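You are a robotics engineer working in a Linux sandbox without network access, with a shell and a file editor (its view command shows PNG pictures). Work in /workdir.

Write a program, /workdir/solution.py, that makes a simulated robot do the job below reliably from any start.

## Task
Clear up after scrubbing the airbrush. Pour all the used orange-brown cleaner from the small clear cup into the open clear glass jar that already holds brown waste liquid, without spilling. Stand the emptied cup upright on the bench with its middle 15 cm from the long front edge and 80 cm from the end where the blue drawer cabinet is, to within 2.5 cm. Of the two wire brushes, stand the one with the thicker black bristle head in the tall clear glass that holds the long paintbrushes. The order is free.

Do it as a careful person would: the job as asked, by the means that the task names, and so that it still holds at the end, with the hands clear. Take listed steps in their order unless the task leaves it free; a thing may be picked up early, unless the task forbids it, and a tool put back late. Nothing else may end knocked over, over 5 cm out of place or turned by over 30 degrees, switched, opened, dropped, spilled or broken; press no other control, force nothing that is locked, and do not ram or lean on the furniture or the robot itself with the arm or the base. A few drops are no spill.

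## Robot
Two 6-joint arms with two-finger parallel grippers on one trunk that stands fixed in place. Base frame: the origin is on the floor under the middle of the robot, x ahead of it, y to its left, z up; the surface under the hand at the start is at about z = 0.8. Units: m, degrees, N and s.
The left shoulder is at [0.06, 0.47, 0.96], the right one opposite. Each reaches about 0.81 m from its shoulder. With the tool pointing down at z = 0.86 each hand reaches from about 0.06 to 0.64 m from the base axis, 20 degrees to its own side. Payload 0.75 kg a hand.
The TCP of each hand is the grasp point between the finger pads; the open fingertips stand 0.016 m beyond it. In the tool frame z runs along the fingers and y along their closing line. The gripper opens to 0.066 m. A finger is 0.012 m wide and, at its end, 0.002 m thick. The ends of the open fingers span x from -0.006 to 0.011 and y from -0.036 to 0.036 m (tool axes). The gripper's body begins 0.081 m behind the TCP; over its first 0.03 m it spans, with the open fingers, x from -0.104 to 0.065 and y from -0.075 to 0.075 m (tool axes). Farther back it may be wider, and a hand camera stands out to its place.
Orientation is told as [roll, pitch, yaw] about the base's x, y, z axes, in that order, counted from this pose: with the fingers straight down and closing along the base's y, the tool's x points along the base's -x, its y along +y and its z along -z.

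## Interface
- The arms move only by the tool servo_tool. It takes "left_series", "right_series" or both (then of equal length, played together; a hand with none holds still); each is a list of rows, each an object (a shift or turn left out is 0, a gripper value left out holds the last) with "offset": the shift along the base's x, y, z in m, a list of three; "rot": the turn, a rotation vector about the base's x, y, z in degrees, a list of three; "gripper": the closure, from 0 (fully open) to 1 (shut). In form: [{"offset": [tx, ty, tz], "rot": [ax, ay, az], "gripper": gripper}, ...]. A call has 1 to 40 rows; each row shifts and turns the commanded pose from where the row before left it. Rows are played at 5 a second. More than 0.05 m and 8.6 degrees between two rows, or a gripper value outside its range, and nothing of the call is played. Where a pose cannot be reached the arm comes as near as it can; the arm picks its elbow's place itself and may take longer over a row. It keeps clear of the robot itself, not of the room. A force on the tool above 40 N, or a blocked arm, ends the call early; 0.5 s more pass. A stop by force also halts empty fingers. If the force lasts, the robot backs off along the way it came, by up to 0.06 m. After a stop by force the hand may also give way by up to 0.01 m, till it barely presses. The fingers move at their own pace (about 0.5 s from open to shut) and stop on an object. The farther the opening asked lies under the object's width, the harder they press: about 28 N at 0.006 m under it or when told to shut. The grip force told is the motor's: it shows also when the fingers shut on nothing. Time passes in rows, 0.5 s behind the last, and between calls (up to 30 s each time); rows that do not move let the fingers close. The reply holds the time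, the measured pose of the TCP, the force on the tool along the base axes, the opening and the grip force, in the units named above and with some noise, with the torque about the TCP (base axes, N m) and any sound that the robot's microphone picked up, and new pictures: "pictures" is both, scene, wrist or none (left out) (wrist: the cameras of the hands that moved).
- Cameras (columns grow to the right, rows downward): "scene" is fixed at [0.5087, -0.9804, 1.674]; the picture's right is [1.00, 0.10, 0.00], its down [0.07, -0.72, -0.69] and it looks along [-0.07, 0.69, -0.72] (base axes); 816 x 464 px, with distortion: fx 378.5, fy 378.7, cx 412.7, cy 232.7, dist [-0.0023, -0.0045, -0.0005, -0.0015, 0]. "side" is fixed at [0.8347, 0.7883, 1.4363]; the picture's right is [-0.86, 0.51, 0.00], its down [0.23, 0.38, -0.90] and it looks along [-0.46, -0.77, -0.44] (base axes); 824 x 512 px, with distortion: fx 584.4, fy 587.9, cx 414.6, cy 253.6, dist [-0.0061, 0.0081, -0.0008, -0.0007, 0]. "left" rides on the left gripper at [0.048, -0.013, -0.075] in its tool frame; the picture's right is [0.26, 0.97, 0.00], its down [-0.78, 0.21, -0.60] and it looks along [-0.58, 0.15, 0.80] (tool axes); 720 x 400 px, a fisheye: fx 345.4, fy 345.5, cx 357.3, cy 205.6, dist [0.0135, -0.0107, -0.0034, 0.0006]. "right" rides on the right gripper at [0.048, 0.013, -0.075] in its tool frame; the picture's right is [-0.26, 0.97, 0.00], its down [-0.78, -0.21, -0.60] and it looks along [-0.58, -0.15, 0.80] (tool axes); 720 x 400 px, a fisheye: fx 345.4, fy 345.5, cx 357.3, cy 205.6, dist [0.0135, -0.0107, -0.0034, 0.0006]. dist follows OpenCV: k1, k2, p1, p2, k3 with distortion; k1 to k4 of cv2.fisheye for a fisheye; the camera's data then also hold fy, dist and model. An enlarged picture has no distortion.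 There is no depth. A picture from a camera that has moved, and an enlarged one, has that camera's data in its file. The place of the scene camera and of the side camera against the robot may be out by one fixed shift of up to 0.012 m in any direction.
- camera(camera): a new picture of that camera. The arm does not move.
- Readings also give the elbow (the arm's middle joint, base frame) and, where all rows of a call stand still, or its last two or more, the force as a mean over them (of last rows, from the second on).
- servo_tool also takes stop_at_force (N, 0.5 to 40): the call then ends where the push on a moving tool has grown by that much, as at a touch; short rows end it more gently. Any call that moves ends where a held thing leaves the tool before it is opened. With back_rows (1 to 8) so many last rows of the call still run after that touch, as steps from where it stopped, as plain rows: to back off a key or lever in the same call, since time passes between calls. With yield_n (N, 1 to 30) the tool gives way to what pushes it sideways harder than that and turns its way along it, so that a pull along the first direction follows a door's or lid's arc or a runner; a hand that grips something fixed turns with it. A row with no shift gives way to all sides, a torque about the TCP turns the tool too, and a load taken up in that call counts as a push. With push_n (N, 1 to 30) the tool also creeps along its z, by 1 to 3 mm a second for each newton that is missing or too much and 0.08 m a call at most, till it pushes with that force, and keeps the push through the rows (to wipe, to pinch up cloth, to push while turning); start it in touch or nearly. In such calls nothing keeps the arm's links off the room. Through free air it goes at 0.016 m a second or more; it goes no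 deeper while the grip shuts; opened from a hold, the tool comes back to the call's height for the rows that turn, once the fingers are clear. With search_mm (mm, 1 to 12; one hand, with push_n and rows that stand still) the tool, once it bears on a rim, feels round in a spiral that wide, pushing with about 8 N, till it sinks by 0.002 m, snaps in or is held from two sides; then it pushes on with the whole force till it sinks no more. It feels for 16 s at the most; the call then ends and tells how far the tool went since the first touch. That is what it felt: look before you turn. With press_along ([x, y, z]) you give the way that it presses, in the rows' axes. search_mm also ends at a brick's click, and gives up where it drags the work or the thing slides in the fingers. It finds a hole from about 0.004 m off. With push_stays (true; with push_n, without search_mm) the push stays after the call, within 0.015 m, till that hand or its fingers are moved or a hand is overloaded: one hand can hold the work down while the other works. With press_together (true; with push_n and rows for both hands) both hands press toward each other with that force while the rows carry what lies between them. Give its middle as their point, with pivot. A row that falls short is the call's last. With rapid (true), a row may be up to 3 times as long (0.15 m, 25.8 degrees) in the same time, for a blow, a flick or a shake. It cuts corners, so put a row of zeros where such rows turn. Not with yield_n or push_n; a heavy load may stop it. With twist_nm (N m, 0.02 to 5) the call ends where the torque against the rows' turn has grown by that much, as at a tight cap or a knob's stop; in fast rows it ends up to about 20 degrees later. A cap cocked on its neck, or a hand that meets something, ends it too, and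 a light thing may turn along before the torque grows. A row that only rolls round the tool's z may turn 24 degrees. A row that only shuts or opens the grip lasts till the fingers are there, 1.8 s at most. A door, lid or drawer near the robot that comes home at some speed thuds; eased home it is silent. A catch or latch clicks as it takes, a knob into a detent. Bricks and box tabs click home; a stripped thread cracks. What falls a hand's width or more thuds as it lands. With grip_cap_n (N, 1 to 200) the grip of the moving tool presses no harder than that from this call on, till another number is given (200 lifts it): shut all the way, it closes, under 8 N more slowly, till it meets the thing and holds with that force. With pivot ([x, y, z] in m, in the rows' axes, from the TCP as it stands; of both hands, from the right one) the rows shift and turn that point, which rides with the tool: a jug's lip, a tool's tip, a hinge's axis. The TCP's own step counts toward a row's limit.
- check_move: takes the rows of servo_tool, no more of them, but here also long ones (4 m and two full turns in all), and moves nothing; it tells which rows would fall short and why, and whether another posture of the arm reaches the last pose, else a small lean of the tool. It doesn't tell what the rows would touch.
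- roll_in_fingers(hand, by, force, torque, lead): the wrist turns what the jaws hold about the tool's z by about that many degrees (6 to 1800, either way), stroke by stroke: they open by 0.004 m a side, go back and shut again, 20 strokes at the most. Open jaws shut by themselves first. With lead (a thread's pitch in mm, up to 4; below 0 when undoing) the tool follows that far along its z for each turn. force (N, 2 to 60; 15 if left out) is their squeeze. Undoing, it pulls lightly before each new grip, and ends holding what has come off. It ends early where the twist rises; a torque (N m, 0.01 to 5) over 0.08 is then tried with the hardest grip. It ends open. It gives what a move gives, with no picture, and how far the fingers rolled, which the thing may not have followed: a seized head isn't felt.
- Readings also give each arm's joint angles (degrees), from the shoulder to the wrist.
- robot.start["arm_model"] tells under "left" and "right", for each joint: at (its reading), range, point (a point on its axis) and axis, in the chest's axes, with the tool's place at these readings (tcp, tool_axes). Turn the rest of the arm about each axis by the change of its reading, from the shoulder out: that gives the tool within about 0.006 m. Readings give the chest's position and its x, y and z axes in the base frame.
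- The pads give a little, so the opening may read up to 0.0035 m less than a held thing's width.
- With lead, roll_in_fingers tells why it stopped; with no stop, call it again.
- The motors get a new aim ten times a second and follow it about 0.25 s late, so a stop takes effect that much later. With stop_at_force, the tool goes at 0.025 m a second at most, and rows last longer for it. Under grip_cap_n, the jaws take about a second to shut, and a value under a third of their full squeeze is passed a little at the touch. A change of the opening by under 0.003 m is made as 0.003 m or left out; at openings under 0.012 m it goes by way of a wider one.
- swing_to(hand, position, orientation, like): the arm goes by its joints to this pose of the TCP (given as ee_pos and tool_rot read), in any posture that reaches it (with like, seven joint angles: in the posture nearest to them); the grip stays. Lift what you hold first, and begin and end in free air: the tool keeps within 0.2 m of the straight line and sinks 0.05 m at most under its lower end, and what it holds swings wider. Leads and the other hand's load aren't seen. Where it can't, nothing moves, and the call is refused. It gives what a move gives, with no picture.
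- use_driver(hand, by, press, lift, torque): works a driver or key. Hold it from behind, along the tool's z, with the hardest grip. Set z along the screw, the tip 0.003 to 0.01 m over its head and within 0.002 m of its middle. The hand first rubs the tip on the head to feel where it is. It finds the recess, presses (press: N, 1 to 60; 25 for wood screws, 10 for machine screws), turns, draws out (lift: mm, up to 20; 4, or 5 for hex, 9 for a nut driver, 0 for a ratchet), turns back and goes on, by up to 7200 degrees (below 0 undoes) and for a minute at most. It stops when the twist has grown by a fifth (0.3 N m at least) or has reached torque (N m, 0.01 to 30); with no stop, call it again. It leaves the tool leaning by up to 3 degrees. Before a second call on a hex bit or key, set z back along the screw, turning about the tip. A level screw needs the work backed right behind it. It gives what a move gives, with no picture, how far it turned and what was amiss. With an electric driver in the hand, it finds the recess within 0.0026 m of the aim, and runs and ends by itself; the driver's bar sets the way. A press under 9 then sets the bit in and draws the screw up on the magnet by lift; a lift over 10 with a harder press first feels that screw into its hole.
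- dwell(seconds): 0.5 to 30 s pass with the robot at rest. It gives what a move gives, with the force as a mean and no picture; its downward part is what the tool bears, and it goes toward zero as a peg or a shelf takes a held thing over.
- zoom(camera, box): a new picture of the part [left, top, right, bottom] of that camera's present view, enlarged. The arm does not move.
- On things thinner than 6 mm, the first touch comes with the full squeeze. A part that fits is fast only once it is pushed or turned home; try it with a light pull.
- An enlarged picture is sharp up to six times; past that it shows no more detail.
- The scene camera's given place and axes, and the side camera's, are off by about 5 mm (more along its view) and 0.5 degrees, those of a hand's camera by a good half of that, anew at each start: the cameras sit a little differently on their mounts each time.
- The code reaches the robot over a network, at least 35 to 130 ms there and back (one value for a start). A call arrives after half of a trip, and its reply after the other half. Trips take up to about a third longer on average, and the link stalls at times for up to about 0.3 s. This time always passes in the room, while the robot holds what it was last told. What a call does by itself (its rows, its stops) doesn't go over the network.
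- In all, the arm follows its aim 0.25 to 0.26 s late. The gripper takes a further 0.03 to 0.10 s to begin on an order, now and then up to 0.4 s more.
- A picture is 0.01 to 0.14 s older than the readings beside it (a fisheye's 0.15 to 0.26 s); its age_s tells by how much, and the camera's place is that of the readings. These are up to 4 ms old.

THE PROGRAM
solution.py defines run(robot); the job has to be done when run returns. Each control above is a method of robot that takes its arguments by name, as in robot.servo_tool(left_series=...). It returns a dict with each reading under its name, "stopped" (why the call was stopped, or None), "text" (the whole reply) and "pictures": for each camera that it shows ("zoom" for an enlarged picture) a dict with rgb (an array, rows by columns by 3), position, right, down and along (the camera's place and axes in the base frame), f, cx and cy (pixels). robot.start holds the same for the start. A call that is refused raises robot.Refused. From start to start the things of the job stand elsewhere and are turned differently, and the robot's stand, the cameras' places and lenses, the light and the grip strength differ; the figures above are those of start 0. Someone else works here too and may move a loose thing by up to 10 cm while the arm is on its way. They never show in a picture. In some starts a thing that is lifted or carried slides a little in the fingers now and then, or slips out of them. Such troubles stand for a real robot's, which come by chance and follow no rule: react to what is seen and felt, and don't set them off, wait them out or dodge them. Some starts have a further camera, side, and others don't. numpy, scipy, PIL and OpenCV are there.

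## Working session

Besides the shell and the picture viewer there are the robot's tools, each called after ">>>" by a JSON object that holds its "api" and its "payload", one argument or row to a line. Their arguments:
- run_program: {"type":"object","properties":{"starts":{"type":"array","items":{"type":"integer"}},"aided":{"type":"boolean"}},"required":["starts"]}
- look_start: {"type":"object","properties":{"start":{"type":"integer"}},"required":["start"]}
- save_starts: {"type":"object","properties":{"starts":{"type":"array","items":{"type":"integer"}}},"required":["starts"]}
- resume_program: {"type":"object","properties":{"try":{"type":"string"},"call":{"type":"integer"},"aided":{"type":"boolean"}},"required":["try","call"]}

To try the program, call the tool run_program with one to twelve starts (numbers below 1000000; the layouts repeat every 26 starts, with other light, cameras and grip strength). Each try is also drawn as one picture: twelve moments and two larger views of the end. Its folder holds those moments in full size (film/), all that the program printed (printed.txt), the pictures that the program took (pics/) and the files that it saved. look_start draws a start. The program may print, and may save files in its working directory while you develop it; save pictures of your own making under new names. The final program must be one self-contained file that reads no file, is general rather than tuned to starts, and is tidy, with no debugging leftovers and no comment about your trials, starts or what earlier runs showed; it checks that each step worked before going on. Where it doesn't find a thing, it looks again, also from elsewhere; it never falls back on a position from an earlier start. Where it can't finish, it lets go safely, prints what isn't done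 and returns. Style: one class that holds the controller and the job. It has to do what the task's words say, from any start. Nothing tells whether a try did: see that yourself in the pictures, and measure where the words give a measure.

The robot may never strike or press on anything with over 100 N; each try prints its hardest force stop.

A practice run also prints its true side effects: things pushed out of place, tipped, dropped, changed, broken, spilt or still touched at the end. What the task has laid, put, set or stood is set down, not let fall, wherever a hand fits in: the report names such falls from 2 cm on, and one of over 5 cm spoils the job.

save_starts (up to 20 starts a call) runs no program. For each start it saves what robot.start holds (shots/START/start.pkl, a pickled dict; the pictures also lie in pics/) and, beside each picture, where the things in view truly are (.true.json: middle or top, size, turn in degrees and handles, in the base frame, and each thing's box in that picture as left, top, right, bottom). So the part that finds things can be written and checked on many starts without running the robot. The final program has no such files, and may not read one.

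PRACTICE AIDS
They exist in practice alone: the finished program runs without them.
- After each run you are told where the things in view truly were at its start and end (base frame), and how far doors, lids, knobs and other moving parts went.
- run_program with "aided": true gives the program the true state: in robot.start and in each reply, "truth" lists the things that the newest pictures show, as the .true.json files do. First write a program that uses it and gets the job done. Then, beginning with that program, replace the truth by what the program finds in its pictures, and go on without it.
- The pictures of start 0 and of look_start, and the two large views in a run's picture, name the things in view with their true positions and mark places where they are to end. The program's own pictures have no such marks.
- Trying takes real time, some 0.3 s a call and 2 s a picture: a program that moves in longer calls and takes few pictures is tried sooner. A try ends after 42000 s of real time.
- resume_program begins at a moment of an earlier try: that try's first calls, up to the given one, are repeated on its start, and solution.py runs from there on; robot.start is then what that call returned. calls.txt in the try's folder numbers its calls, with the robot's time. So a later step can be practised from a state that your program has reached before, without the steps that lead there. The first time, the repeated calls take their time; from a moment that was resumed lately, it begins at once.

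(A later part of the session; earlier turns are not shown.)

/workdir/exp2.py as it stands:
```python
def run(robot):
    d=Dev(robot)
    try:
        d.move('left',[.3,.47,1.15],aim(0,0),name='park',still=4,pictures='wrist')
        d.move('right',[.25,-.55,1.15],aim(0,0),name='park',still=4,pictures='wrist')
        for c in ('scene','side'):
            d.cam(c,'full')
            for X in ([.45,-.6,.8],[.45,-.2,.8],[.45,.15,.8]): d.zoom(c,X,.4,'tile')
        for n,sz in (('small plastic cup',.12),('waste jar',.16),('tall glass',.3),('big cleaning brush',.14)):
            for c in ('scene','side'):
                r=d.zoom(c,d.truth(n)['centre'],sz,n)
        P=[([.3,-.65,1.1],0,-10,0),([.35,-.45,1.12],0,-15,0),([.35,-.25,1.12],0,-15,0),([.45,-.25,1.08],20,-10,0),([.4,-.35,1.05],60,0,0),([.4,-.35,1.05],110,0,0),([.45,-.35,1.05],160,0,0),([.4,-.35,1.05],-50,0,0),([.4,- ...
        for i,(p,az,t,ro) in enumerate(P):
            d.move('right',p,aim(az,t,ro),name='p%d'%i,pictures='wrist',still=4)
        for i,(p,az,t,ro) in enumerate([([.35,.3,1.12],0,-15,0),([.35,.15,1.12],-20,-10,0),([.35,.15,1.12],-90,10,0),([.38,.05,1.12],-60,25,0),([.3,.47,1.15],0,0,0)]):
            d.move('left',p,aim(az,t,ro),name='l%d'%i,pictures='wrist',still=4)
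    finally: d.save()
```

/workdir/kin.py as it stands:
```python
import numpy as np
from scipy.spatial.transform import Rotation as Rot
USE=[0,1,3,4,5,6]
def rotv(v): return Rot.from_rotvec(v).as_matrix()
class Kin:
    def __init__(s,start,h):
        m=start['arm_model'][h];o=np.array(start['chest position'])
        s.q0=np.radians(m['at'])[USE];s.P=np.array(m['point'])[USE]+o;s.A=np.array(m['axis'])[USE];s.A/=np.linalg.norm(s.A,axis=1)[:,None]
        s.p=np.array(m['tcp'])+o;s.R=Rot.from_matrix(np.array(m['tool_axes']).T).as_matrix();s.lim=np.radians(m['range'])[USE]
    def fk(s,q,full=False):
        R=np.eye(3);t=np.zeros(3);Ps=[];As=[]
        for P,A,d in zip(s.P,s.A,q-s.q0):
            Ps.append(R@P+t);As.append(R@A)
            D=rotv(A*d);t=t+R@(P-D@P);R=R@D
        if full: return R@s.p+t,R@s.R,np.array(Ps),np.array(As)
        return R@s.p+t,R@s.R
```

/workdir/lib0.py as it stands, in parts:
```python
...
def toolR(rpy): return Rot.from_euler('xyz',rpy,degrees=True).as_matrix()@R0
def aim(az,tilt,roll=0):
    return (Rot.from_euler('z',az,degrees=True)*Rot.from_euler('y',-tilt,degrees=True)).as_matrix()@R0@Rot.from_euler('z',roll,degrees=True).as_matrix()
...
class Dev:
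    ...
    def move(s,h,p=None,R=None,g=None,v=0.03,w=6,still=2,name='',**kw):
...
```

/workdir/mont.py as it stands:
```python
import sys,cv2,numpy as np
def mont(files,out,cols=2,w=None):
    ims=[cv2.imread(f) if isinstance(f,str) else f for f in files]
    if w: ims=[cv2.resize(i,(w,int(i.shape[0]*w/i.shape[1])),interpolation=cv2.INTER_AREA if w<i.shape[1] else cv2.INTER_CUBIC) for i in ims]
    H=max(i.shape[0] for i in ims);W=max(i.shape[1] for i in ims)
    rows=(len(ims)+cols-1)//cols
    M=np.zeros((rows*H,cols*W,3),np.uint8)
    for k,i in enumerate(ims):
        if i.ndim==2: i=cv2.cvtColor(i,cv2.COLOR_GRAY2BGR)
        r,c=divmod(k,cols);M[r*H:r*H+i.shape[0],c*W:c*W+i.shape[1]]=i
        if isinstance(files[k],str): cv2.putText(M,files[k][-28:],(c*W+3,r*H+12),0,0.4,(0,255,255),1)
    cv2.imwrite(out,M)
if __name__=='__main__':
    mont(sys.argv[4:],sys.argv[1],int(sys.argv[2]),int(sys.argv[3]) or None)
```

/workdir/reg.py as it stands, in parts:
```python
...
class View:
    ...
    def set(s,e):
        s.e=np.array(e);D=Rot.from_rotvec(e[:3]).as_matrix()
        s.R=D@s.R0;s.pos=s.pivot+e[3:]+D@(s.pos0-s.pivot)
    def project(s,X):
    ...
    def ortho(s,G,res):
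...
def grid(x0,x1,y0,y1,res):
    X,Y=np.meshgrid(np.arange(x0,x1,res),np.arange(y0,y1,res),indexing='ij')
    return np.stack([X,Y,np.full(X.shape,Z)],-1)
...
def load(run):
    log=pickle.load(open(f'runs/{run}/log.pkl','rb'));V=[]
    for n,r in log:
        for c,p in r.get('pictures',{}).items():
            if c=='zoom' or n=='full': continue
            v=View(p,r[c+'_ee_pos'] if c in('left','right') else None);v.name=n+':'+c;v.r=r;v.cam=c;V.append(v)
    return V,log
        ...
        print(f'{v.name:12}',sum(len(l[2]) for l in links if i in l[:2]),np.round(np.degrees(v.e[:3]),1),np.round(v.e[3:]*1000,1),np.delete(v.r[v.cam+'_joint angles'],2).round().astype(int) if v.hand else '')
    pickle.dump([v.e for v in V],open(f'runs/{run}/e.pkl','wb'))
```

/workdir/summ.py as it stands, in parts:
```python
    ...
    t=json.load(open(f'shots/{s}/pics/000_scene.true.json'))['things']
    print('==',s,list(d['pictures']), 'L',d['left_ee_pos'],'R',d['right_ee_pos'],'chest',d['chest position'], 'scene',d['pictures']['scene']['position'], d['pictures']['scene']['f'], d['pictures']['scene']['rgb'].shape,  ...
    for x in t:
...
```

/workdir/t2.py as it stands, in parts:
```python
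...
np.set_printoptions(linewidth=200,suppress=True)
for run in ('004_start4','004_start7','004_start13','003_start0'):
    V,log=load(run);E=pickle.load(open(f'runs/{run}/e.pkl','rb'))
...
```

```bash
cd /workdir; ls . runs
cat > t3.py <<'E'
from reg import *
from lib0 import toolR
from mont import mont
log=pickle.load(open('runs/003_start0/log.pkl','rb'))
ims=[];last=None
for n,r in log:
    if 'left_ee_pos' in r: last=r
    if n=='gripper' and r['cam']=='scene':
        v=View(r['pictures']['zoom']);p=np.array(last['left_ee_pos']);R=toolR(last['left_tool_rot'])
        ax=0 if not ims else 1
        a,b=np.meshgrid(np.arange(-.13,.1,.0003),np.arange(-.2,.04,.0003))
        X=p+a[...,None]*R[:,ax]+b[...,None]*R[:,2]
        im=cv2.remap(v.rgb,v.project(X).astype(np.float32),None,cv2.INTER_LINEAR)[...,::-1]
        im=(255*(im/255.)**.5).astype(np.uint8).copy()
        for k in range(-13,10): x=int((k*.01+.13)/.0003);cv2.line(im,(x,0),(x,800),(255,200,0) if k%5 else (0,0,255),1);cv2.putText(im,str(k),(x+1,795),0,.4,(0,0,0))
        for k in range(-20,4): y=int((k*.01+.2)/.0003);cv2.line(im,(0,y),(800,y),(255,200,0) if k%5 else (0,0,255),1);cv2.putText(im,str(k),(1,y-1),0,.4,(0,0,0))
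        ims.append(im)
mont(ims,'v/a.png',2)
ims=[]
for run in ('004_start4','004_start13'):
    V,log=load(run);E=pickle.load(open(f'runs/{run}/e.pkl','rb'));e={v.cam:x for v,x in zip(V,E) if not v.hand}
    tr={t['name']:t for t in log[0][1]['truth']}
    for n,r in log:
        if n in('small plastic cup','waste jar','tall glass') and r['cam']=='side':
            v=View(r['pictures']['zoom']);v.set(e['side']);u=v.project(np.array(tr[n]['centre'])+[0,0,.04*(n=='tall glass')]);d=np.linalg.norm(v.pos-tr[n]['centre'])
            h={'small plastic cup':.035,'waste jar':.07,'tall glass':.135}[n]/d*v.f[0]
            im=cv2.warpAffine(v.rgb[...,::-1],np.array([[280/h,0,280-u[0]*280/h],[0,280/h,280-u[1]*280/h]]),(560,560),flags=cv2.INTER_CUBIC);ims.append(cv2.convertScaleAbs(im,alpha=1.25))
mont(ims,'v/b.png',3)
E
python3 t3.py
```

```text
.:
exp1.py
exp2.py
kin.py
lib0.py
mont.py
pics
reg.py
runs
shots
solution.py
start0
summ.py
t1.py
t2.py
v

runs:
003_start0
004_start13
004_start4
004_start7
```

View /workdir/v/a.png

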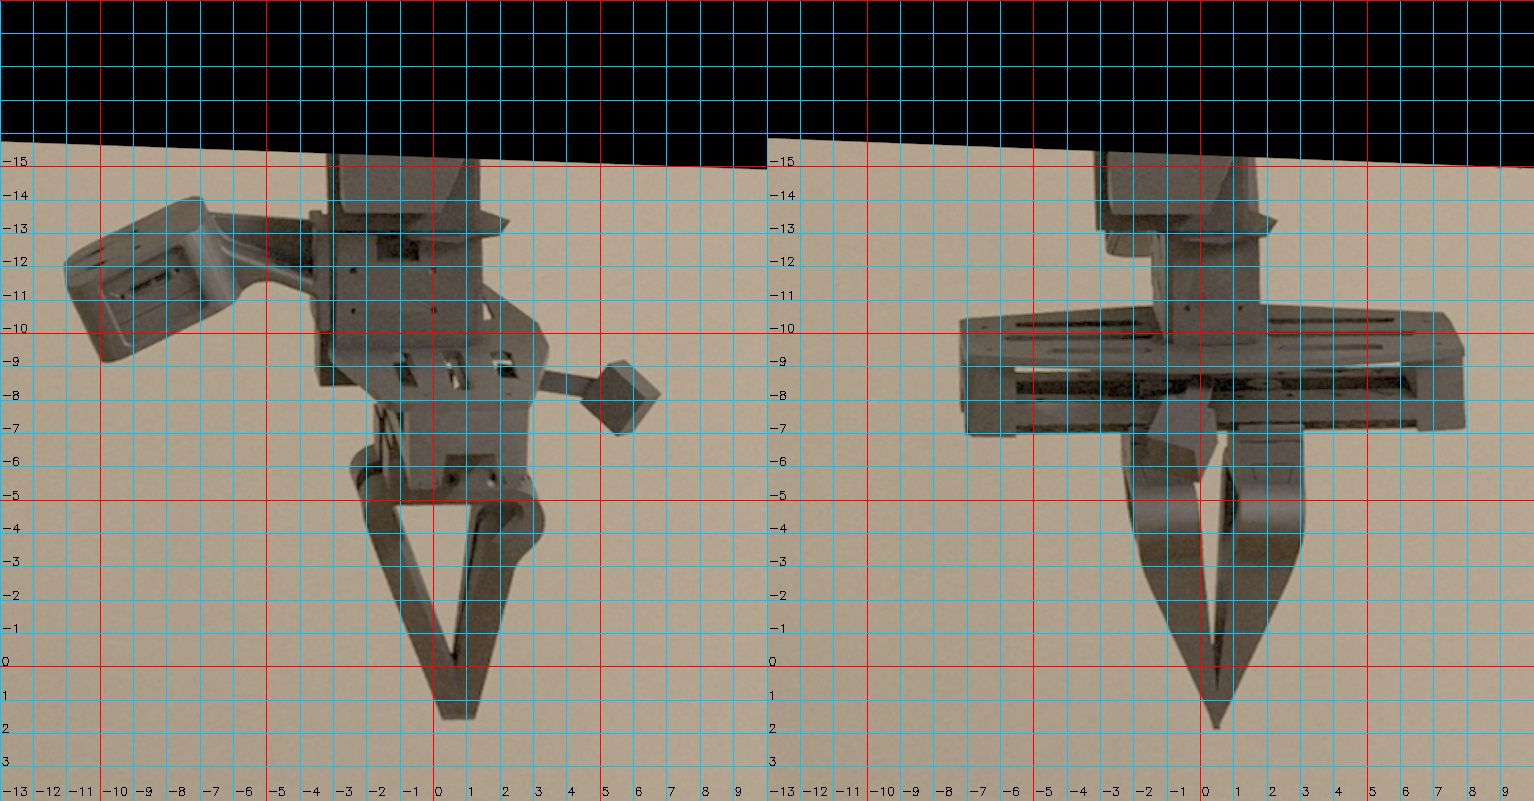

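View /workdir/v/b.png

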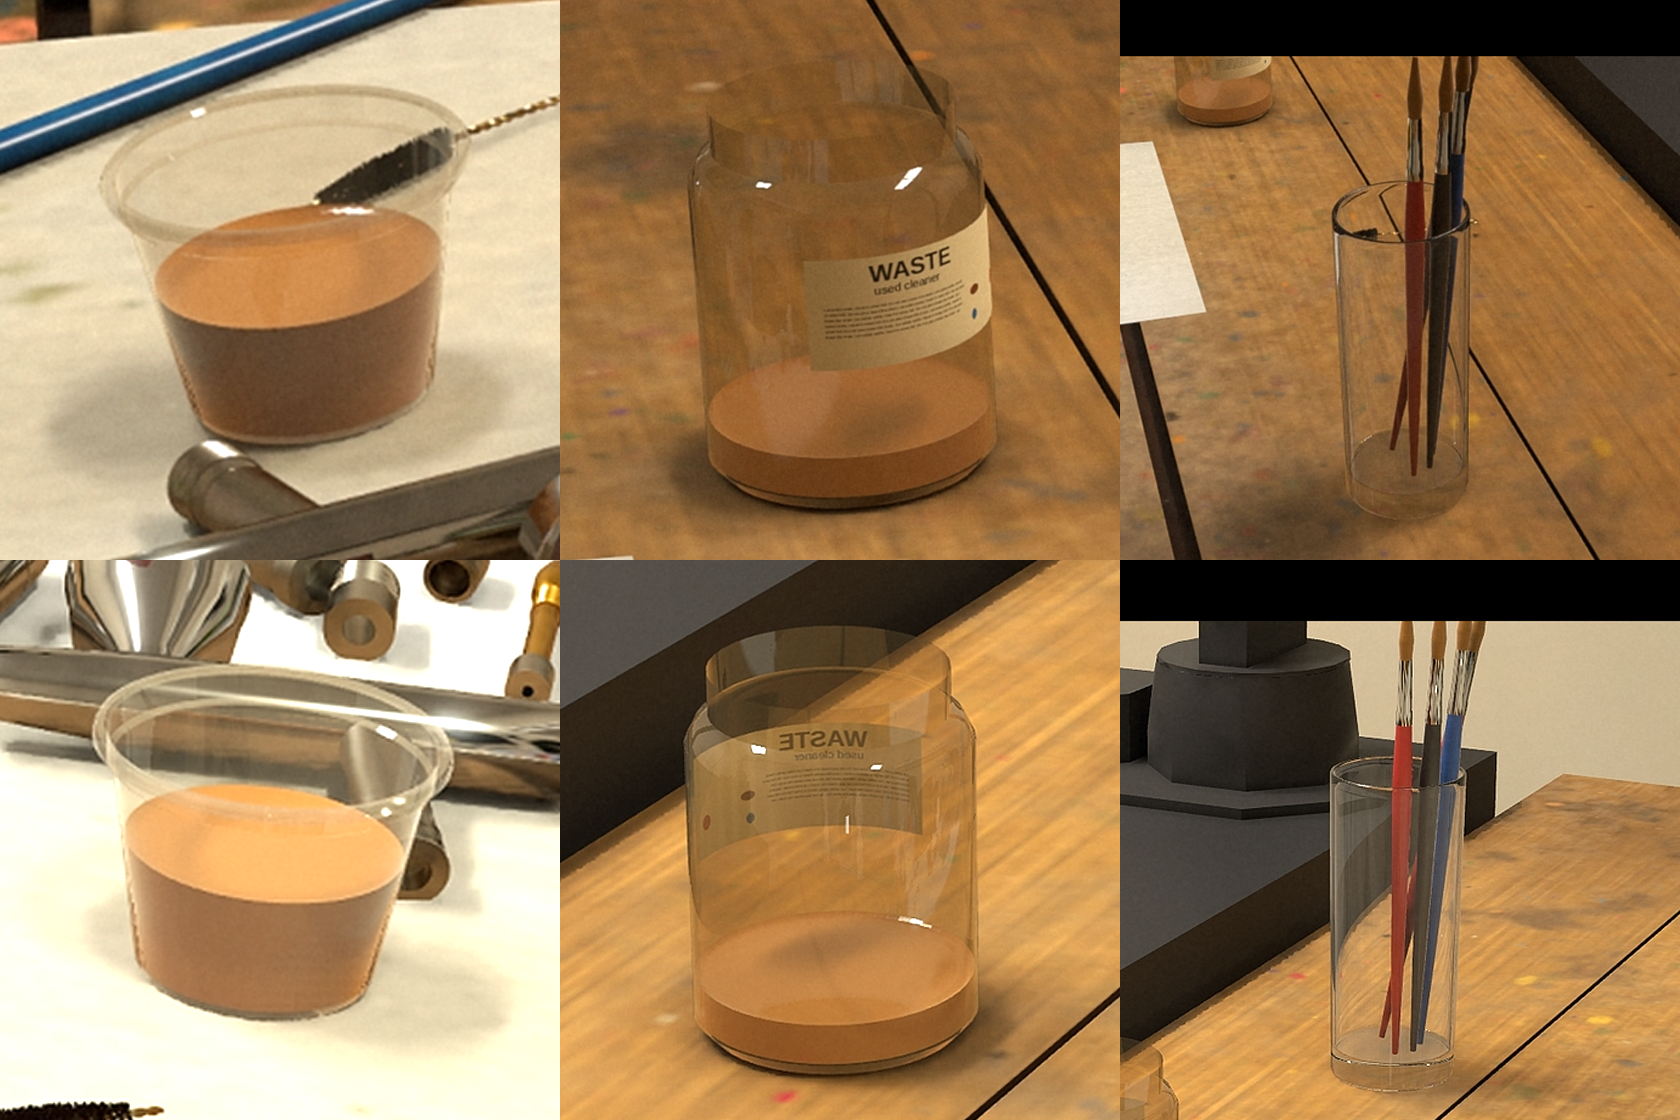

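```bash
cd /workdir
cat > t4.py <<'E'
from reg import *
from mont import mont
from scipy.ndimage import maximum_filter
ims=[]
for name,rr,zz in (('small plastic cup',(.008,.024),(-.003,.038)),('waste jar',(.02,.045),(-.005,.105)),('tall glass',(.018,.04),(-.005,.16))):
    st=(zz[1]-zz[0])/200
    r,z=np.meshgrid(np.arange(*rr,st),np.arange(*zz,st))
    for run in ('004_start4','004_start7','004_start13'):
        V,log=load(run);E=pickle.load(open(f'runs/{run}/e.pkl','rb'));e={v.cam:x for v,x in zip(V,E) if not v.hand}
        tr={t['name']:t for t in log[0][1]['truth']};W=[]
        for n,q in log:
            if n==name:
                v=View(q['pictures']['zoom']);v.set(e[q['cam']]);L=cv2.GaussianBlur(np.log(v.rgb.astype(np.float32)+12),(0,0),1.3)
                v.g=[cv2.Sobel(L,cv2.CV_32F,1,0)/8,cv2.Sobel(L,cv2.CV_32F,0,1)/8];W.append(v)
        def score(c,r,z):
            a=np.linspace(0,2*np.pi,72,endpoint=False);S=0
            for v in W:
                X=np.stack([c[...,0,None]+r[...,None]*np.cos(a),c[...,1,None]+r[...,None]*np.sin(a),.8+z[...,None]+0*a],-1)
                uv=v.project(X).astype(np.float32);t=np.roll(uv,1,-2)-np.roll(uv,-1,-2);t/=np.linalg.norm(t,axis=-1,keepdims=True)
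                gx,gy=[cv2.remap(g,uv.reshape(-1,72,2),None,cv2.INTER_LINEAR).reshape(*uv.shape[:-1],3) for g in v.g]
                n=np.linalg.norm(gx*t[...,1:]-gy*t[...,:1],axis=-1);al=np.linalg.norm(gx*t[...,:1]+gy*t[...,1:],axis=-1)
                S=S+((n*n-al*al)/(n*n+al*al+.008**2)).mean(-1)
            return S/len(W)
        c0=np.array(tr[name]['centre'][:2]);best=(-9,)
        g=np.stack(np.meshgrid(*[np.arange(-.008,.008,.0005)]*2),-1)+c0
        top=tr[name]['size'][2]
        for r0 in np.arange(-.002,.0021,.0005)+{'s':.0185,'w':.03,'t':.031}[name[0]]:
          for z0 in top+np.arange(-.002,.0021,.0005):
            s=score(g,np.full(g.shape[:2],r0),np.full(g.shape[:2],z0));k=np.unravel_index(s.argmax(),s.shape)
            if s[k]>best[0]: best=(s[k],g[k],r0,z0)
        S=score(np.broadcast_to(best[1],(*r.shape,2)),r,z)
        pk=np.argwhere((S==maximum_filter(S,7))&(S>.3));pk=sorted(pk,key=lambda k:-S[tuple(k)])[:8]
        print(name,run[4:],'off',((best[1]-c0)*1e3).round(1),' '.join(f'({r[tuple(k)]*1e3:.1f},{z[tuple(k)]*1e3:.1f}:{S[tuple(k)]:.2f})' for k in pk))
E
python3 t4.py
```

```text
small plastic cup start4 off [-1.5 -0.5] (16.2,17.7:0.88) (19.9,31.6:0.83) (14.6,16.5:0.67) (18.5,28.0:0.61) (13.3,15.2:0.57) (13.9,2.1:0.45) (13.5,1.1:0.45) (12.5,-1.0:0.42)
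small plastic cup start7 off [-2.5 -3.5] (16.4,17.5:0.82) (20.5,32.1:0.71) (19.7,30.8:0.65) (17.6,28.8:0.57) (19.1,28.2:0.54) (14.2,0.3:0.48) (14.6,2.3:0.45) (13.5,19.8:0.44)
small plastic cup start13 off [-2. -5.] (19.9,31.4:0.76) (16.0,17.5:0.71) (18.3,28.0:0.70) (17.2,29.0:0.66) (21.7,30.0:0.56) (9.2,22.4:0.48) (9.4,31.8:0.48) (17.6,3.8:0.47)
waste jar start4 off [-0.5 -1. ] (34.8,13.7:0.73) (29.9,94.0:0.69) (29.9,83.0:0.64) (35.9,4.4:0.53) (35.9,1.1:0.52) (38.1,5.5:0.49) (35.4,77.0:0.46) (33.7,80.3:0.43)
waste jar start7 off [-1.  -1.5] (29.9,94.0:0.62) (34.8,14.8:0.61) (29.9,83.6:0.59) (35.4,78.1:0.55) (33.2,80.8:0.50) (36.5,66.0:0.49) (36.5,37.4:0.43) (40.3,5.5:0.43)
waste jar start13 off [ 0.5 -5.5] (29.9,95.1:0.78) (33.2,14.3:0.75) (29.3,84.1:0.66) (35.4,1.1:0.50) (35.4,5.5:0.50) (44.7,6.0:0.48) (31.5,-0.0:0.47) (42.5,7.1:0.46)
tall glass start4 off [-2.  -3.5] (31.2,149.3:0.63) (30.4,1.6:0.41) (26.2,13.2:0.38)
tall glass start7 off [ 0. -8.] (31.2,149.3:0.50) (27.1,14.8:0.46) (30.4,4.1:0.37) (29.5,0.8:0.35)
tall glass start13 off [-1.  -2.5] (27.1,12.3:0.52) (32.0,149.3:0.48) (27.1,147.6:0.32)
```

```bash
cd /workdir
cat >> kin.py <<'E'
    def ik(s,p,R,q):
        q=q.copy()
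        for i in range(60):
            p1,R1,P,A=s.fk(q,True);e=np.r_[p-p1,.2*Rot.from_matrix(R@R1.T).as_rotvec()]
            if np.linalg.norm(e)<1e-6: break
            J=np.r_[np.cross(A,p1-P).T,.2*A.T];d=np.linalg.solve(J.T@J+1e-6*np.eye(6),J.T@e);q+=d/max(1,np.abs(d).max()/.3)
        return q
E
cat > exp3.py <<'E'
def run(robot):
    d=Dev(robot);K=Kin(robot.start,'right');out=[]
    import builtins,sys
    so=sys.stdout;sys.stdout=open('out.txt','w')
    try:
        q=K.q0.copy()
        def go(q,name,**k):
            r=d.move('right',*K.fk(q),name=name,**k);out.append((name,q.copy(),r))
        for p,R in (([.35,-.45,1.0],aim(0,0)),([.66,-.25,.95],aim(20,45))):
            q=K.ik(np.array(p),R,q);go(q,'arrive',still=0)
            go(q,'wait',still=0);go(q,'wait',still=5)
            for k in [1]*8+[-1]*12+[1]*8:
                q=q+np.radians(.5)*k;go(q,'step',still=1)
        q=K.ik(np.array([.35,-.55,.95]),aim(0,0),q);go(q,'arrive')
        q=K.ik(np.array([.35,-.55,.84]),aim(0,0),q);go(q,'arrive')
        for z in np.arange(.837,.79,-.003):
            q=K.ik(np.array([.35,-.55,z]),aim(0,0),q);go(q,'down',still=2)
        q=K.ik(np.array([.35,-.55,.86]),aim(0,0),q);go(q,'up')
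        q=K.ik(np.array([.35,-.55,.84]),aim(0,0),q);go(q,'arrive')
        q=K.ik(np.array([.35,-.55,.79]),aim(0,0),q);go(q,'touch',v=.003,stop_at_force=5)
        print(d.last['text'])
        go(q,'wait');go(q,'wait')
        q=K.ik(np.array([.35,-.55,.89]),aim(0,0),q);go(q,'up')
    finally:
        sys.stdout.close();sys.stdout=so;pickle.dump((robot.start,out),open('o.pkl','wb'))
E
cat lib0.py kin.py exp3.py > solution.py
```

```text
(no output)
```

>>> {"api": "run_program", "payload": {
  "starts": [5],
  "aided": true
}}

```text
start 5: the program ran to its end; ended at 102 s after 86 calls; force stops 1, the hardest at 43 N; side effects: none; picture: runs/005_start5/film.png
truly, at the start (base frame, m): small plastic cup middle [0.667, -0.102, 0.816], turned -90.0 degrees; waste jar middle [0.431, -0.213, 0.847], turned 114.0 degrees; front bench strip top [0.38, -0.1, 0.8], turned -90.0 degrees; big cleaning brush middle [0.412, 0.0, 0.804], turned -90.0 degrees; tall glass middle [0.472, 0.221, 0.875], turned -140.0 degrees; art brush middle [0.461, 0.203, 0.926], turned -121.0 degrees; art brush middle [0.472, 0.199, 0.926], turned -90.0 degrees; art brush middle [0.489, 0.206, 0.926], turned -42.0 degrees; art brush middle [0.492, 0.219, 0.924], turned -45.0 degrees
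truly, at the end (base frame, m): small plastic cup middle [0.667, -0.102, 0.816], turned -90.0 degrees; waste jar middle [0.431, -0.213, 0.847], turned 114.0 degrees; front bench strip top [0.38, -0.1, 0.8], turned -90.0 degrees; big cleaning brush middle [0.412, 0.0, 0.804], turned -90.0 degrees; tall glass middle [0.472, 0.221, 0.875], turned -140.0 degrees; waste jar cap middle [0.58, -0.44, 0.806], turned -90.0 degrees; art brush middle [0.461, 0.203, 0.926], turned -121.0 degrees; art brush middle [0.472, 0.199, 0.926], turned -90.0 degrees; art brush middle [0.489, 0.206, 0.926], turned -42.0 degrees; art brush middle [0.492, 0.219, 0.924], turned -45.0 degrees; blank toy head middle [0.63, -0.735, 0.914], turned -90.0 degrees; blank vinyl toy middle [0.63, -0.735, 0.855], turned -90.0 degrees; turntable plate middle [0.63, -0.736, 0.819], turned to 0.0 degrees (shut 0.0, open 360.0); painting turntable middle [0.63, -0.735, 0.807], turned -90.0 degrees; pliers middle [0.697, -0.313, 0.805], turned -73.0 degrees; sculpting spatula middle [0.689, -0.278, 0.802], turned -84.0 degrees
truly, parts that move: pliers handle turns from 0 (shut) to 28 (open) degrees: -0 at the start, -0 to -0 on the way, -0 at the end; turntable plate turns from 0 (shut) to 360 (open) degrees: 0 at the start, 0 to 0 on the way, 0 at the end; second drawer slides from 0 (shut) to 315 (open) mm: 0 at the start, 0 to 0 on the way, 0 at the end
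```

```bash
cd /workdir; cat > t5.py <<'E'
import pickle
from kin import *
np.set_printoptions(linewidth=200,suppress=True,formatter={'float':lambda x:f'{x:5.1f}'})
st,out=pickle.load(open('runs/005_start5/o.pkl','rb'));K=Kin(st,'right')
for i,(n,q,r) in enumerate(out):
    if n=='step' and i%2: continue
    m=np.radians(r['right_joint angles'])[USE];p,R,P,A=K.fk(m,True);F=np.array(r.get('right_mean force',r['right_wrist_force']))
    tau=np.cross(A,p-P)@F+A@r['right_moment']
    print(f'{n[:4]:4}',np.degrees(q-m),tau*10 if n in('step','wait') else F,'z %.4f %.4f'%(K.fk(q)[0][2],r['right_ee_pos'][2]),r['stopped'] or '')
E
python3 t5.py
```

```text
arri [  1.0   1.1   0.2  -0.9  -0.7   1.2] [  1.7   1.9   6.5] z 1.0000 1.0067 
wait [  1.2   1.1   0.1  -0.9  -0.6   1.3] [  2.3 -15.5 -20.6   0.9   0.3   0.0] z 1.0000 1.0054 
wait [  1.3   1.0   0.0  -0.9  -0.5   1.3] [  2.1 -14.9 -19.3   0.7   0.4  -0.1] z 1.0000 1.0049 
step [  1.1   1.1   0.4  -0.7  -0.5   1.4] [ -3.8 -15.9 -16.9  -3.3  -4.2  -0.3] z 0.9901 0.9975 
step [  1.4   1.1   0.3  -0.8  -0.7   1.6] [ -3.4  -9.8  -1.3  -3.6   2.6  -0.5] z 0.9808 0.9874 
step [  1.2   1.5   0.1  -0.9  -0.3   1.3] [ -1.6 -16.2 -19.7  -1.8  -4.5  -0.6] z 0.9722 0.9795 
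step [  1.2   1.6   0.0  -0.8  -0.6   1.1] [ -1.5 -15.7 -16.8  -1.2  -2.6  -0.5] z 0.9641 0.9719 
step [  0.7   0.6  -0.6  -1.0  -1.0   0.9] [  5.3  13.7  32.4   3.2  14.2   0.1] z 0.9722 0.9725 
step [  0.9  -0.3  -0.6  -1.0  -1.0   0.8] [  1.4  23.6  22.0   2.0   0.5   0.7] z 0.9808 0.9771 
step [  1.0  -0.2  -0.6  -1.0  -0.9   1.1] [  2.9  16.3   5.4   2.7  -4.5   0.7] z 0.9901 0.9865 
step [  1.0  -0.4  -0.5  -1.3  -1.2   1.0] [  1.1  22.4  18.8   2.1   0.4   1.0] z 1.0000 0.9952 
step [  0.9  -0.5  -0.3  -1.2  -1.2   1.2] [  1.1  27.2  26.5   1.5   3.2   0.0] z 1.0105 1.0059 
step [  0.6  -0.6  -0.4  -1.1  -1.2   1.0] [  4.0  25.1  24.0   3.9   3.3   0.5] z 1.0215 1.0159 
step [  1.0   0.5   0.3  -0.9  -0.5   1.5] [ -3.5  -9.0 -38.0  -3.4 -21.9  -0.4] z 1.0105 1.0144 
step [  1.0   1.3   0.4  -0.9  -0.7   1.4] [ -5.2 -17.5 -20.0  -4.2  -4.3  -0.5] z 1.0000 1.0083 
step [  0.9   1.2   0.7  -0.7  -0.7   1.1] [ -5.8 -15.5 -18.9  -5.5  -5.0  -0.4] z 0.9901 0.9990 
step [  1.3   1.2   0.5  -0.9  -0.9   1.5] [ -3.2 -15.0 -20.7  -2.6  -5.9  -0.3] z 0.9808 0.9895 
arri [  0.9   0.9  -1.7  -3.6  -0.5   3.5] [-17.5  -6.6   0.1] z 0.9500 0.9460 
wait [  0.8   0.7  -1.4  -3.6  -0.4   3.5] [ -0.3   4.8  49.1  -1.1  31.5  -0.5] z 0.9500 0.9460 
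wait [  0.8   0.7  -1.3  -3.6  -0.3   3.5] [ -0.4   2.8  43.9  -1.2  28.4  -0.4] z 0.9500 0.9464 
step [  0.8   0.6  -0.8  -2.9  -0.1   3.3] [ -8.9  -8.5  17.8  -3.0  10.8  -1.2] z 0.9395 0.9395 
step [  0.7   0.5  -0.3  -2.8  -0.0   3.0] [ -6.8 -35.7 -30.4  -1.6 -11.1  -0.9] z 0.9189 0.9213 
step [  0.7   0.9  -0.9  -2.6   0.4   3.0] [ -3.9 -30.0 -28.8  -1.5 -13.8  -1.2] z 0.8988 0.9027 
step [  0.7   1.1  -1.3  -2.6   0.4   3.2] [ -3.4 -34.2 -30.5  -1.2 -11.3  -1.1] z 0.8792 0.8827 
step [  0.7   0.4  -1.4  -3.1  -0.2   3.2] [  6.4   6.9  36.4  -0.0  23.3  -0.2] z 0.8792 0.8732 
step [  0.4  -0.6  -1.6  -2.9  -0.2   2.7] [  3.9  28.2  33.0   0.5  15.5   0.5] z 0.8988 0.8807 
step [  0.3  -1.5  -1.7  -2.8  -0.1   2.4] [  0.8  46.1  33.2   0.9  12.4   1.1] z 0.9189 0.8896 
step [  0.4  -1.8  -1.5  -2.7  -0.4   2.5] [  5.3  44.1  26.0   0.5   9.5   0.1] z 0.9395 0.9081 
step [  0.5  -1.8  -1.3  -3.5  -0.4   3.3] [  3.5  53.8  32.1   1.3  10.4   0.8] z 0.9606 0.9296 
step [  0.5  -2.0  -1.2  -4.1  -0.4   3.7] [  7.4  54.0  37.2   0.4  14.6  -0.2] z 0.9821 0.9491 
step [  0.7  -1.6  -0.5  -3.3   0.1   3.6] [ -7.4   1.8 -47.0  -0.8 -28.9  -0.2] z 0.9821 0.9603 
step [  0.7  -0.6  -0.7  -3.1   0.4   3.4] [  0.2 -10.9 -28.6  -0.6 -16.8  -0.9] z 0.9606 0.9498 
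step [  0.6   0.2  -0.3  -2.7  -0.1   2.8] [  0.3  -6.6  18.9   0.1  11.2   0.2] z 0.9395 0.9388 
step [  0.8   0.6  -0.9  -3.2   0.4   3.3] [ -6.3 -13.2   5.4  -1.1   4.3  -0.1] z 0.9189 0.9193 
arri [  1.3  -0.9   0.5  -1.5  -0.8   1.9] [ 14.1  -3.1  -0.9] z 0.9500 0.9475 
arri [  1.3   1.1   0.2  -1.8  -1.3   2.6] [  3.0   0.0   6.4] z 0.8400 0.8467 
down [  1.3   1.0   0.3  -1.8  -1.2   2.6] [  2.5  -0.4   7.0] z 0.8370 0.8430 
down [  1.4   1.1   0.1  -1.9  -1.2   2.8] [  2.9   0.1   6.9] z 0.8340 0.8405 
down [  1.4   1.2   0.1  -1.9  -1.1   2.8] [  3.3   0.0   7.2] z 0.8310 0.8373 
down [  1.4   1.1   0.1  -1.9  -1.2   2.8] [  2.9  -1.5   6.9] z 0.8280 0.8339 
down [  1.4   1.2   0.1  -1.9  -1.1   2.8] [  2.8  -1.6   7.4] z 0.8250 0.8311 
down [  1.4   1.0   0.2  -2.0  -1.3   2.8] [ -0.1  -1.0   6.6] z 0.8220 0.8275 
down [  1.2   1.1   0.2  -2.0  -1.3   2.8] [  1.9  -1.5   6.9] z 0.8190 0.8253 
down [  1.2   1.1   0.2  -2.0  -1.3   2.8] [  2.7  -1.6   7.1] z 0.8160 0.8224 
down [  1.2   1.2   0.2  -2.0  -1.2   2.8] [  2.9  -0.5   6.7] z 0.8130 0.8196 
down [  1.2   1.2   0.2  -2.1  -1.2   2.9] [  3.1   0.6   8.9] z 0.8100 0.8168 
down [  1.3   1.7   0.2  -2.1  -1.6   2.7] [  0.6  -0.3  18.9] z 0.8070 0.8165 
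down [  1.3   2.2   0.2  -2.1  -2.0   2.5] [ -2.5   1.2  26.3] z 0.8040 0.8163 
down [  1.3   2.8   0.2  -2.0  -2.3   2.4] [ -3.2   1.8  36.1] z 0.8010 0.8160 
down [  1.3   3.5   0.3  -2.1  -3.0   1.8] [ -9.1   3.7  39.4] z 0.7980 0.8167 stopped in row 3 (right hand): the force on the tool passed its limit at 43 N (the readings are from after the stop); the commanded pose is now the measured one
down [  1.3   4.0   0.3  -2.1  -3.5   1.8] [  1.7  -0.2  12.9] z 0.7950 0.8167 
down [  1.3   4.5   0.3  -2.1  -3.9   1.7] [ -1.2   1.6  21.8] z 0.7920 0.8164 
up   [  1.2   1.3   0.8  -1.7  -2.6   1.9] [ -0.7  -0.1  -9.7] z 0.8600 0.8701 
arri [  1.2   3.2   1.2  -1.7  -2.9   1.9] [  2.9  -0.7   6.3] z 0.8400 0.8618 
touc [  1.4   4.8   0.5  -1.9  -3.6   2.1] [  2.7  -0.2   4.6] z 0.7900 0.8168 stopped in row 18 (right hand): the force on the tool changed by as much as was asked; the commanded pose now lies on the row's line, as far along as the tool got
wait [  1.4   4.8   0.5  -1.9  -3.6   2.1] [  0.6 -15.1 -19.1  -1.0  -5.0   0.1] z 0.7900 0.8169 
wait [  1.4   4.8   0.5  -1.9  -3.6   2.1] [  0.6 -11.3 -15.7  -0.5  -3.9   0.4] z 0.7900 0.8169 
up   [  1.3   1.5   2.0  -1.5  -3.0   1.5] [ -0.6  -0.5  -9.8] z 0.8900 0.9061 
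```

```bash
cd /workdir
cat > t6.py <<'E'
from reg import *
from mont import mont
def rings(V,prof,x0,x1,y0,y1,res):
    G=grid(x0,x1,y0,y1,res);out=[]
    for r,z in prof:
        G[...,2]=.8+z;n=int(r/res)+3;a,b=np.mgrid[-n:n+1,-n:n+1];w=np.exp(-.5*((np.hypot(a,b)-r/res)/.6)**2);w/=w.sum();th=np.arctan2(a,b)
        S=0;N=0
        for v in V:
            im,ok,co=v.ortho(G,res);ok&=v.pos[2]>.85+z
            if v.hand: ok&=cv2.dilate(cv2.erode((im.max(-1)<85).astype(np.uint8),np.ones((7,7))),np.ones((11,11)))==0
            L=cv2.GaussianBlur(np.log(im.astype(np.float32)+12),(0,0),.6)
            L=np.stack([L.mean(-1),3*(L[...,0]-L[...,1]),2*(L[...,1]-L[...,2])],-1)
            gx,gy=cv2.Sobel(L,cv2.CV_32F,1,0)/8,cv2.Sobel(L,cv2.CV_32F,0,1)/8
            xx,yy,xy=(gx*gx).sum(-1),(gy*gy).sum(-1),(gx*gy).sum(-1);k=ok/(xx+yy+.02**2)
            S=S+cv2.filter2D((xx-yy)*k,-1,w*np.cos(2*th))+cv2.filter2D(2*xy*k,-1,w*np.sin(2*th));N=N+cv2.filter2D(ok.astype(np.float32),-1,w)
        out.append(S/(N+1))
    return G,np.array(out)
P={'small plastic cup':[(.014,.001),(.0162,.0175),(.0195,.0315)],'waste jar':[(.0355,.003),(.0345,.014),(.0355,.077),(.03,.094)],'tall glass':[(.03,.002),(.03,.149)]}
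ims=[];sl=[]
for run in ('004_start4','004_start7','004_start13'):
    V,log=load(run);E=pickle.load(open(f'runs/{run}/e.pkl','rb'))
    for v,e in zip(V,E): v.set(e)
    tr={t['name']:t for t in log[0][1]['truth']}
    W=[v for v in V if v.name.split(':')[0] in('start','p1','p2','p3','p4','l0','l1','l2')]
    for n,p in P.items():
        t=time.time();G,S=rings(W,p,.2,.8,-.6,.45,.002);T=S.mean(0);ims.append(np.clip(T*600,0,255).astype(np.uint8));o=''
        for k in range(3):
            i=np.unravel_index(T.argmax(),T.shape);o+=f' | {((G[i][:2]-tr[n]["centre"][:2])*1e3).round()} {T[i]:.2f} {S[:,i[0],i[1]].round(2)}';T[np.linalg.norm(G-G[i],axis=-1)<.03]=0
        print(run[4:],n[:5],o,round(time.time()-t,1))
    c=tr['tall glass']['centre'];e={v.cam:v.e for v in V if not v.hand}
    for n,q in log:
        if n=='tall glass': v=View(q['pictures']['zoom']);v.set(e[q['cam']]);W.append(v)
    for z in (.83,.88,.926,.96,.99,1.02):
        G=grid(c[0]-.06,c[0]+.06,c[1]-.06,c[1]+.06,.0005)[:240,:240];G[...,2]=z;A=[]
        for v in W:
            im,ok,_=v.ortho(G,.0005);A.append(np.where(ok[...,None],im,np.nan))
        im=np.nanmean(A,0)[...,::-1].astype(np.uint8).copy();cv2.circle(im,(120,120),60,(0,255,0),1);sl.append(cv2.convertScaleAbs(im,alpha=1.5))
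mont(sl,'v/a.png',6)
E
python3 t6.py
```

```text
start4 small  | [-1. -2.] 0.57 [0.49 0.69 0.54] | [145. 344.] 0.30 [0.41 0.2  0.3 ] | [183. 294.] 0.25 [0.27 0.28 0.21] 1.6
start4 waste  | [ 0. -2.] 0.47 [0.48 0.54 0.42 0.46] | [  94. -200.] 0.23 [ 0.46  0.43 -0.02  0.06] | [354. 138.] 0.18 [0.29 0.19 0.17 0.08] 2.1
start4 tall   | [ 347. -372.] 0.23 [0.45 0.02] | [173.  84.] 0.22 [0.31 0.12] | [-1. -2.] 0.22 [0.14 0.29] 1.1
start7 small  | [-3. -2.] 0.49 [0.44 0.62 0.42] | [-109. -342.] 0.18 [0.15 0.23 0.18] | [113. 228.] 0.18 [0.15 0.18 0.21] 1.5
start7 waste  | [-1.  0.] 0.44 [0.42 0.52 0.41 0.42] | [ 131. -150.] 0.27 [0.51 0.51 0.02 0.05] | [127. 118.] 0.15 [0.24 0.18 0.07 0.13] 2.1
start7 tall   | [  82. -674.] 0.27 [0.5  0.04] | [ 300. -658.] 0.20 [0.32 0.09] | [ 170. -346.] 0.18 [0.3  0.07] 1.0
start13 small  | [-1. -4.] 0.50 [0.48 0.59 0.43] | [-319.  460.] 0.23 [0.3  0.24 0.13] | [-223.  102.] 0.22 [0.45 0.16 0.06] 1.6
start13 waste  | [-1. -4.] 0.44 [0.46 0.48 0.37 0.44] | [ 219. -260.] 0.32 [0.56 0.64 0.01 0.06] | [359. 544.] 0.18 [0.35 0.2  0.12 0.06] 2.1
start13 tall   | [ 207. -532.] 0.24 [ 0.48 -0.01] | [ 1. -4.] 0.21 [0.15 0.27] | [ 295. -186.] 0.20 [0.36 0.04] 1.0
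```

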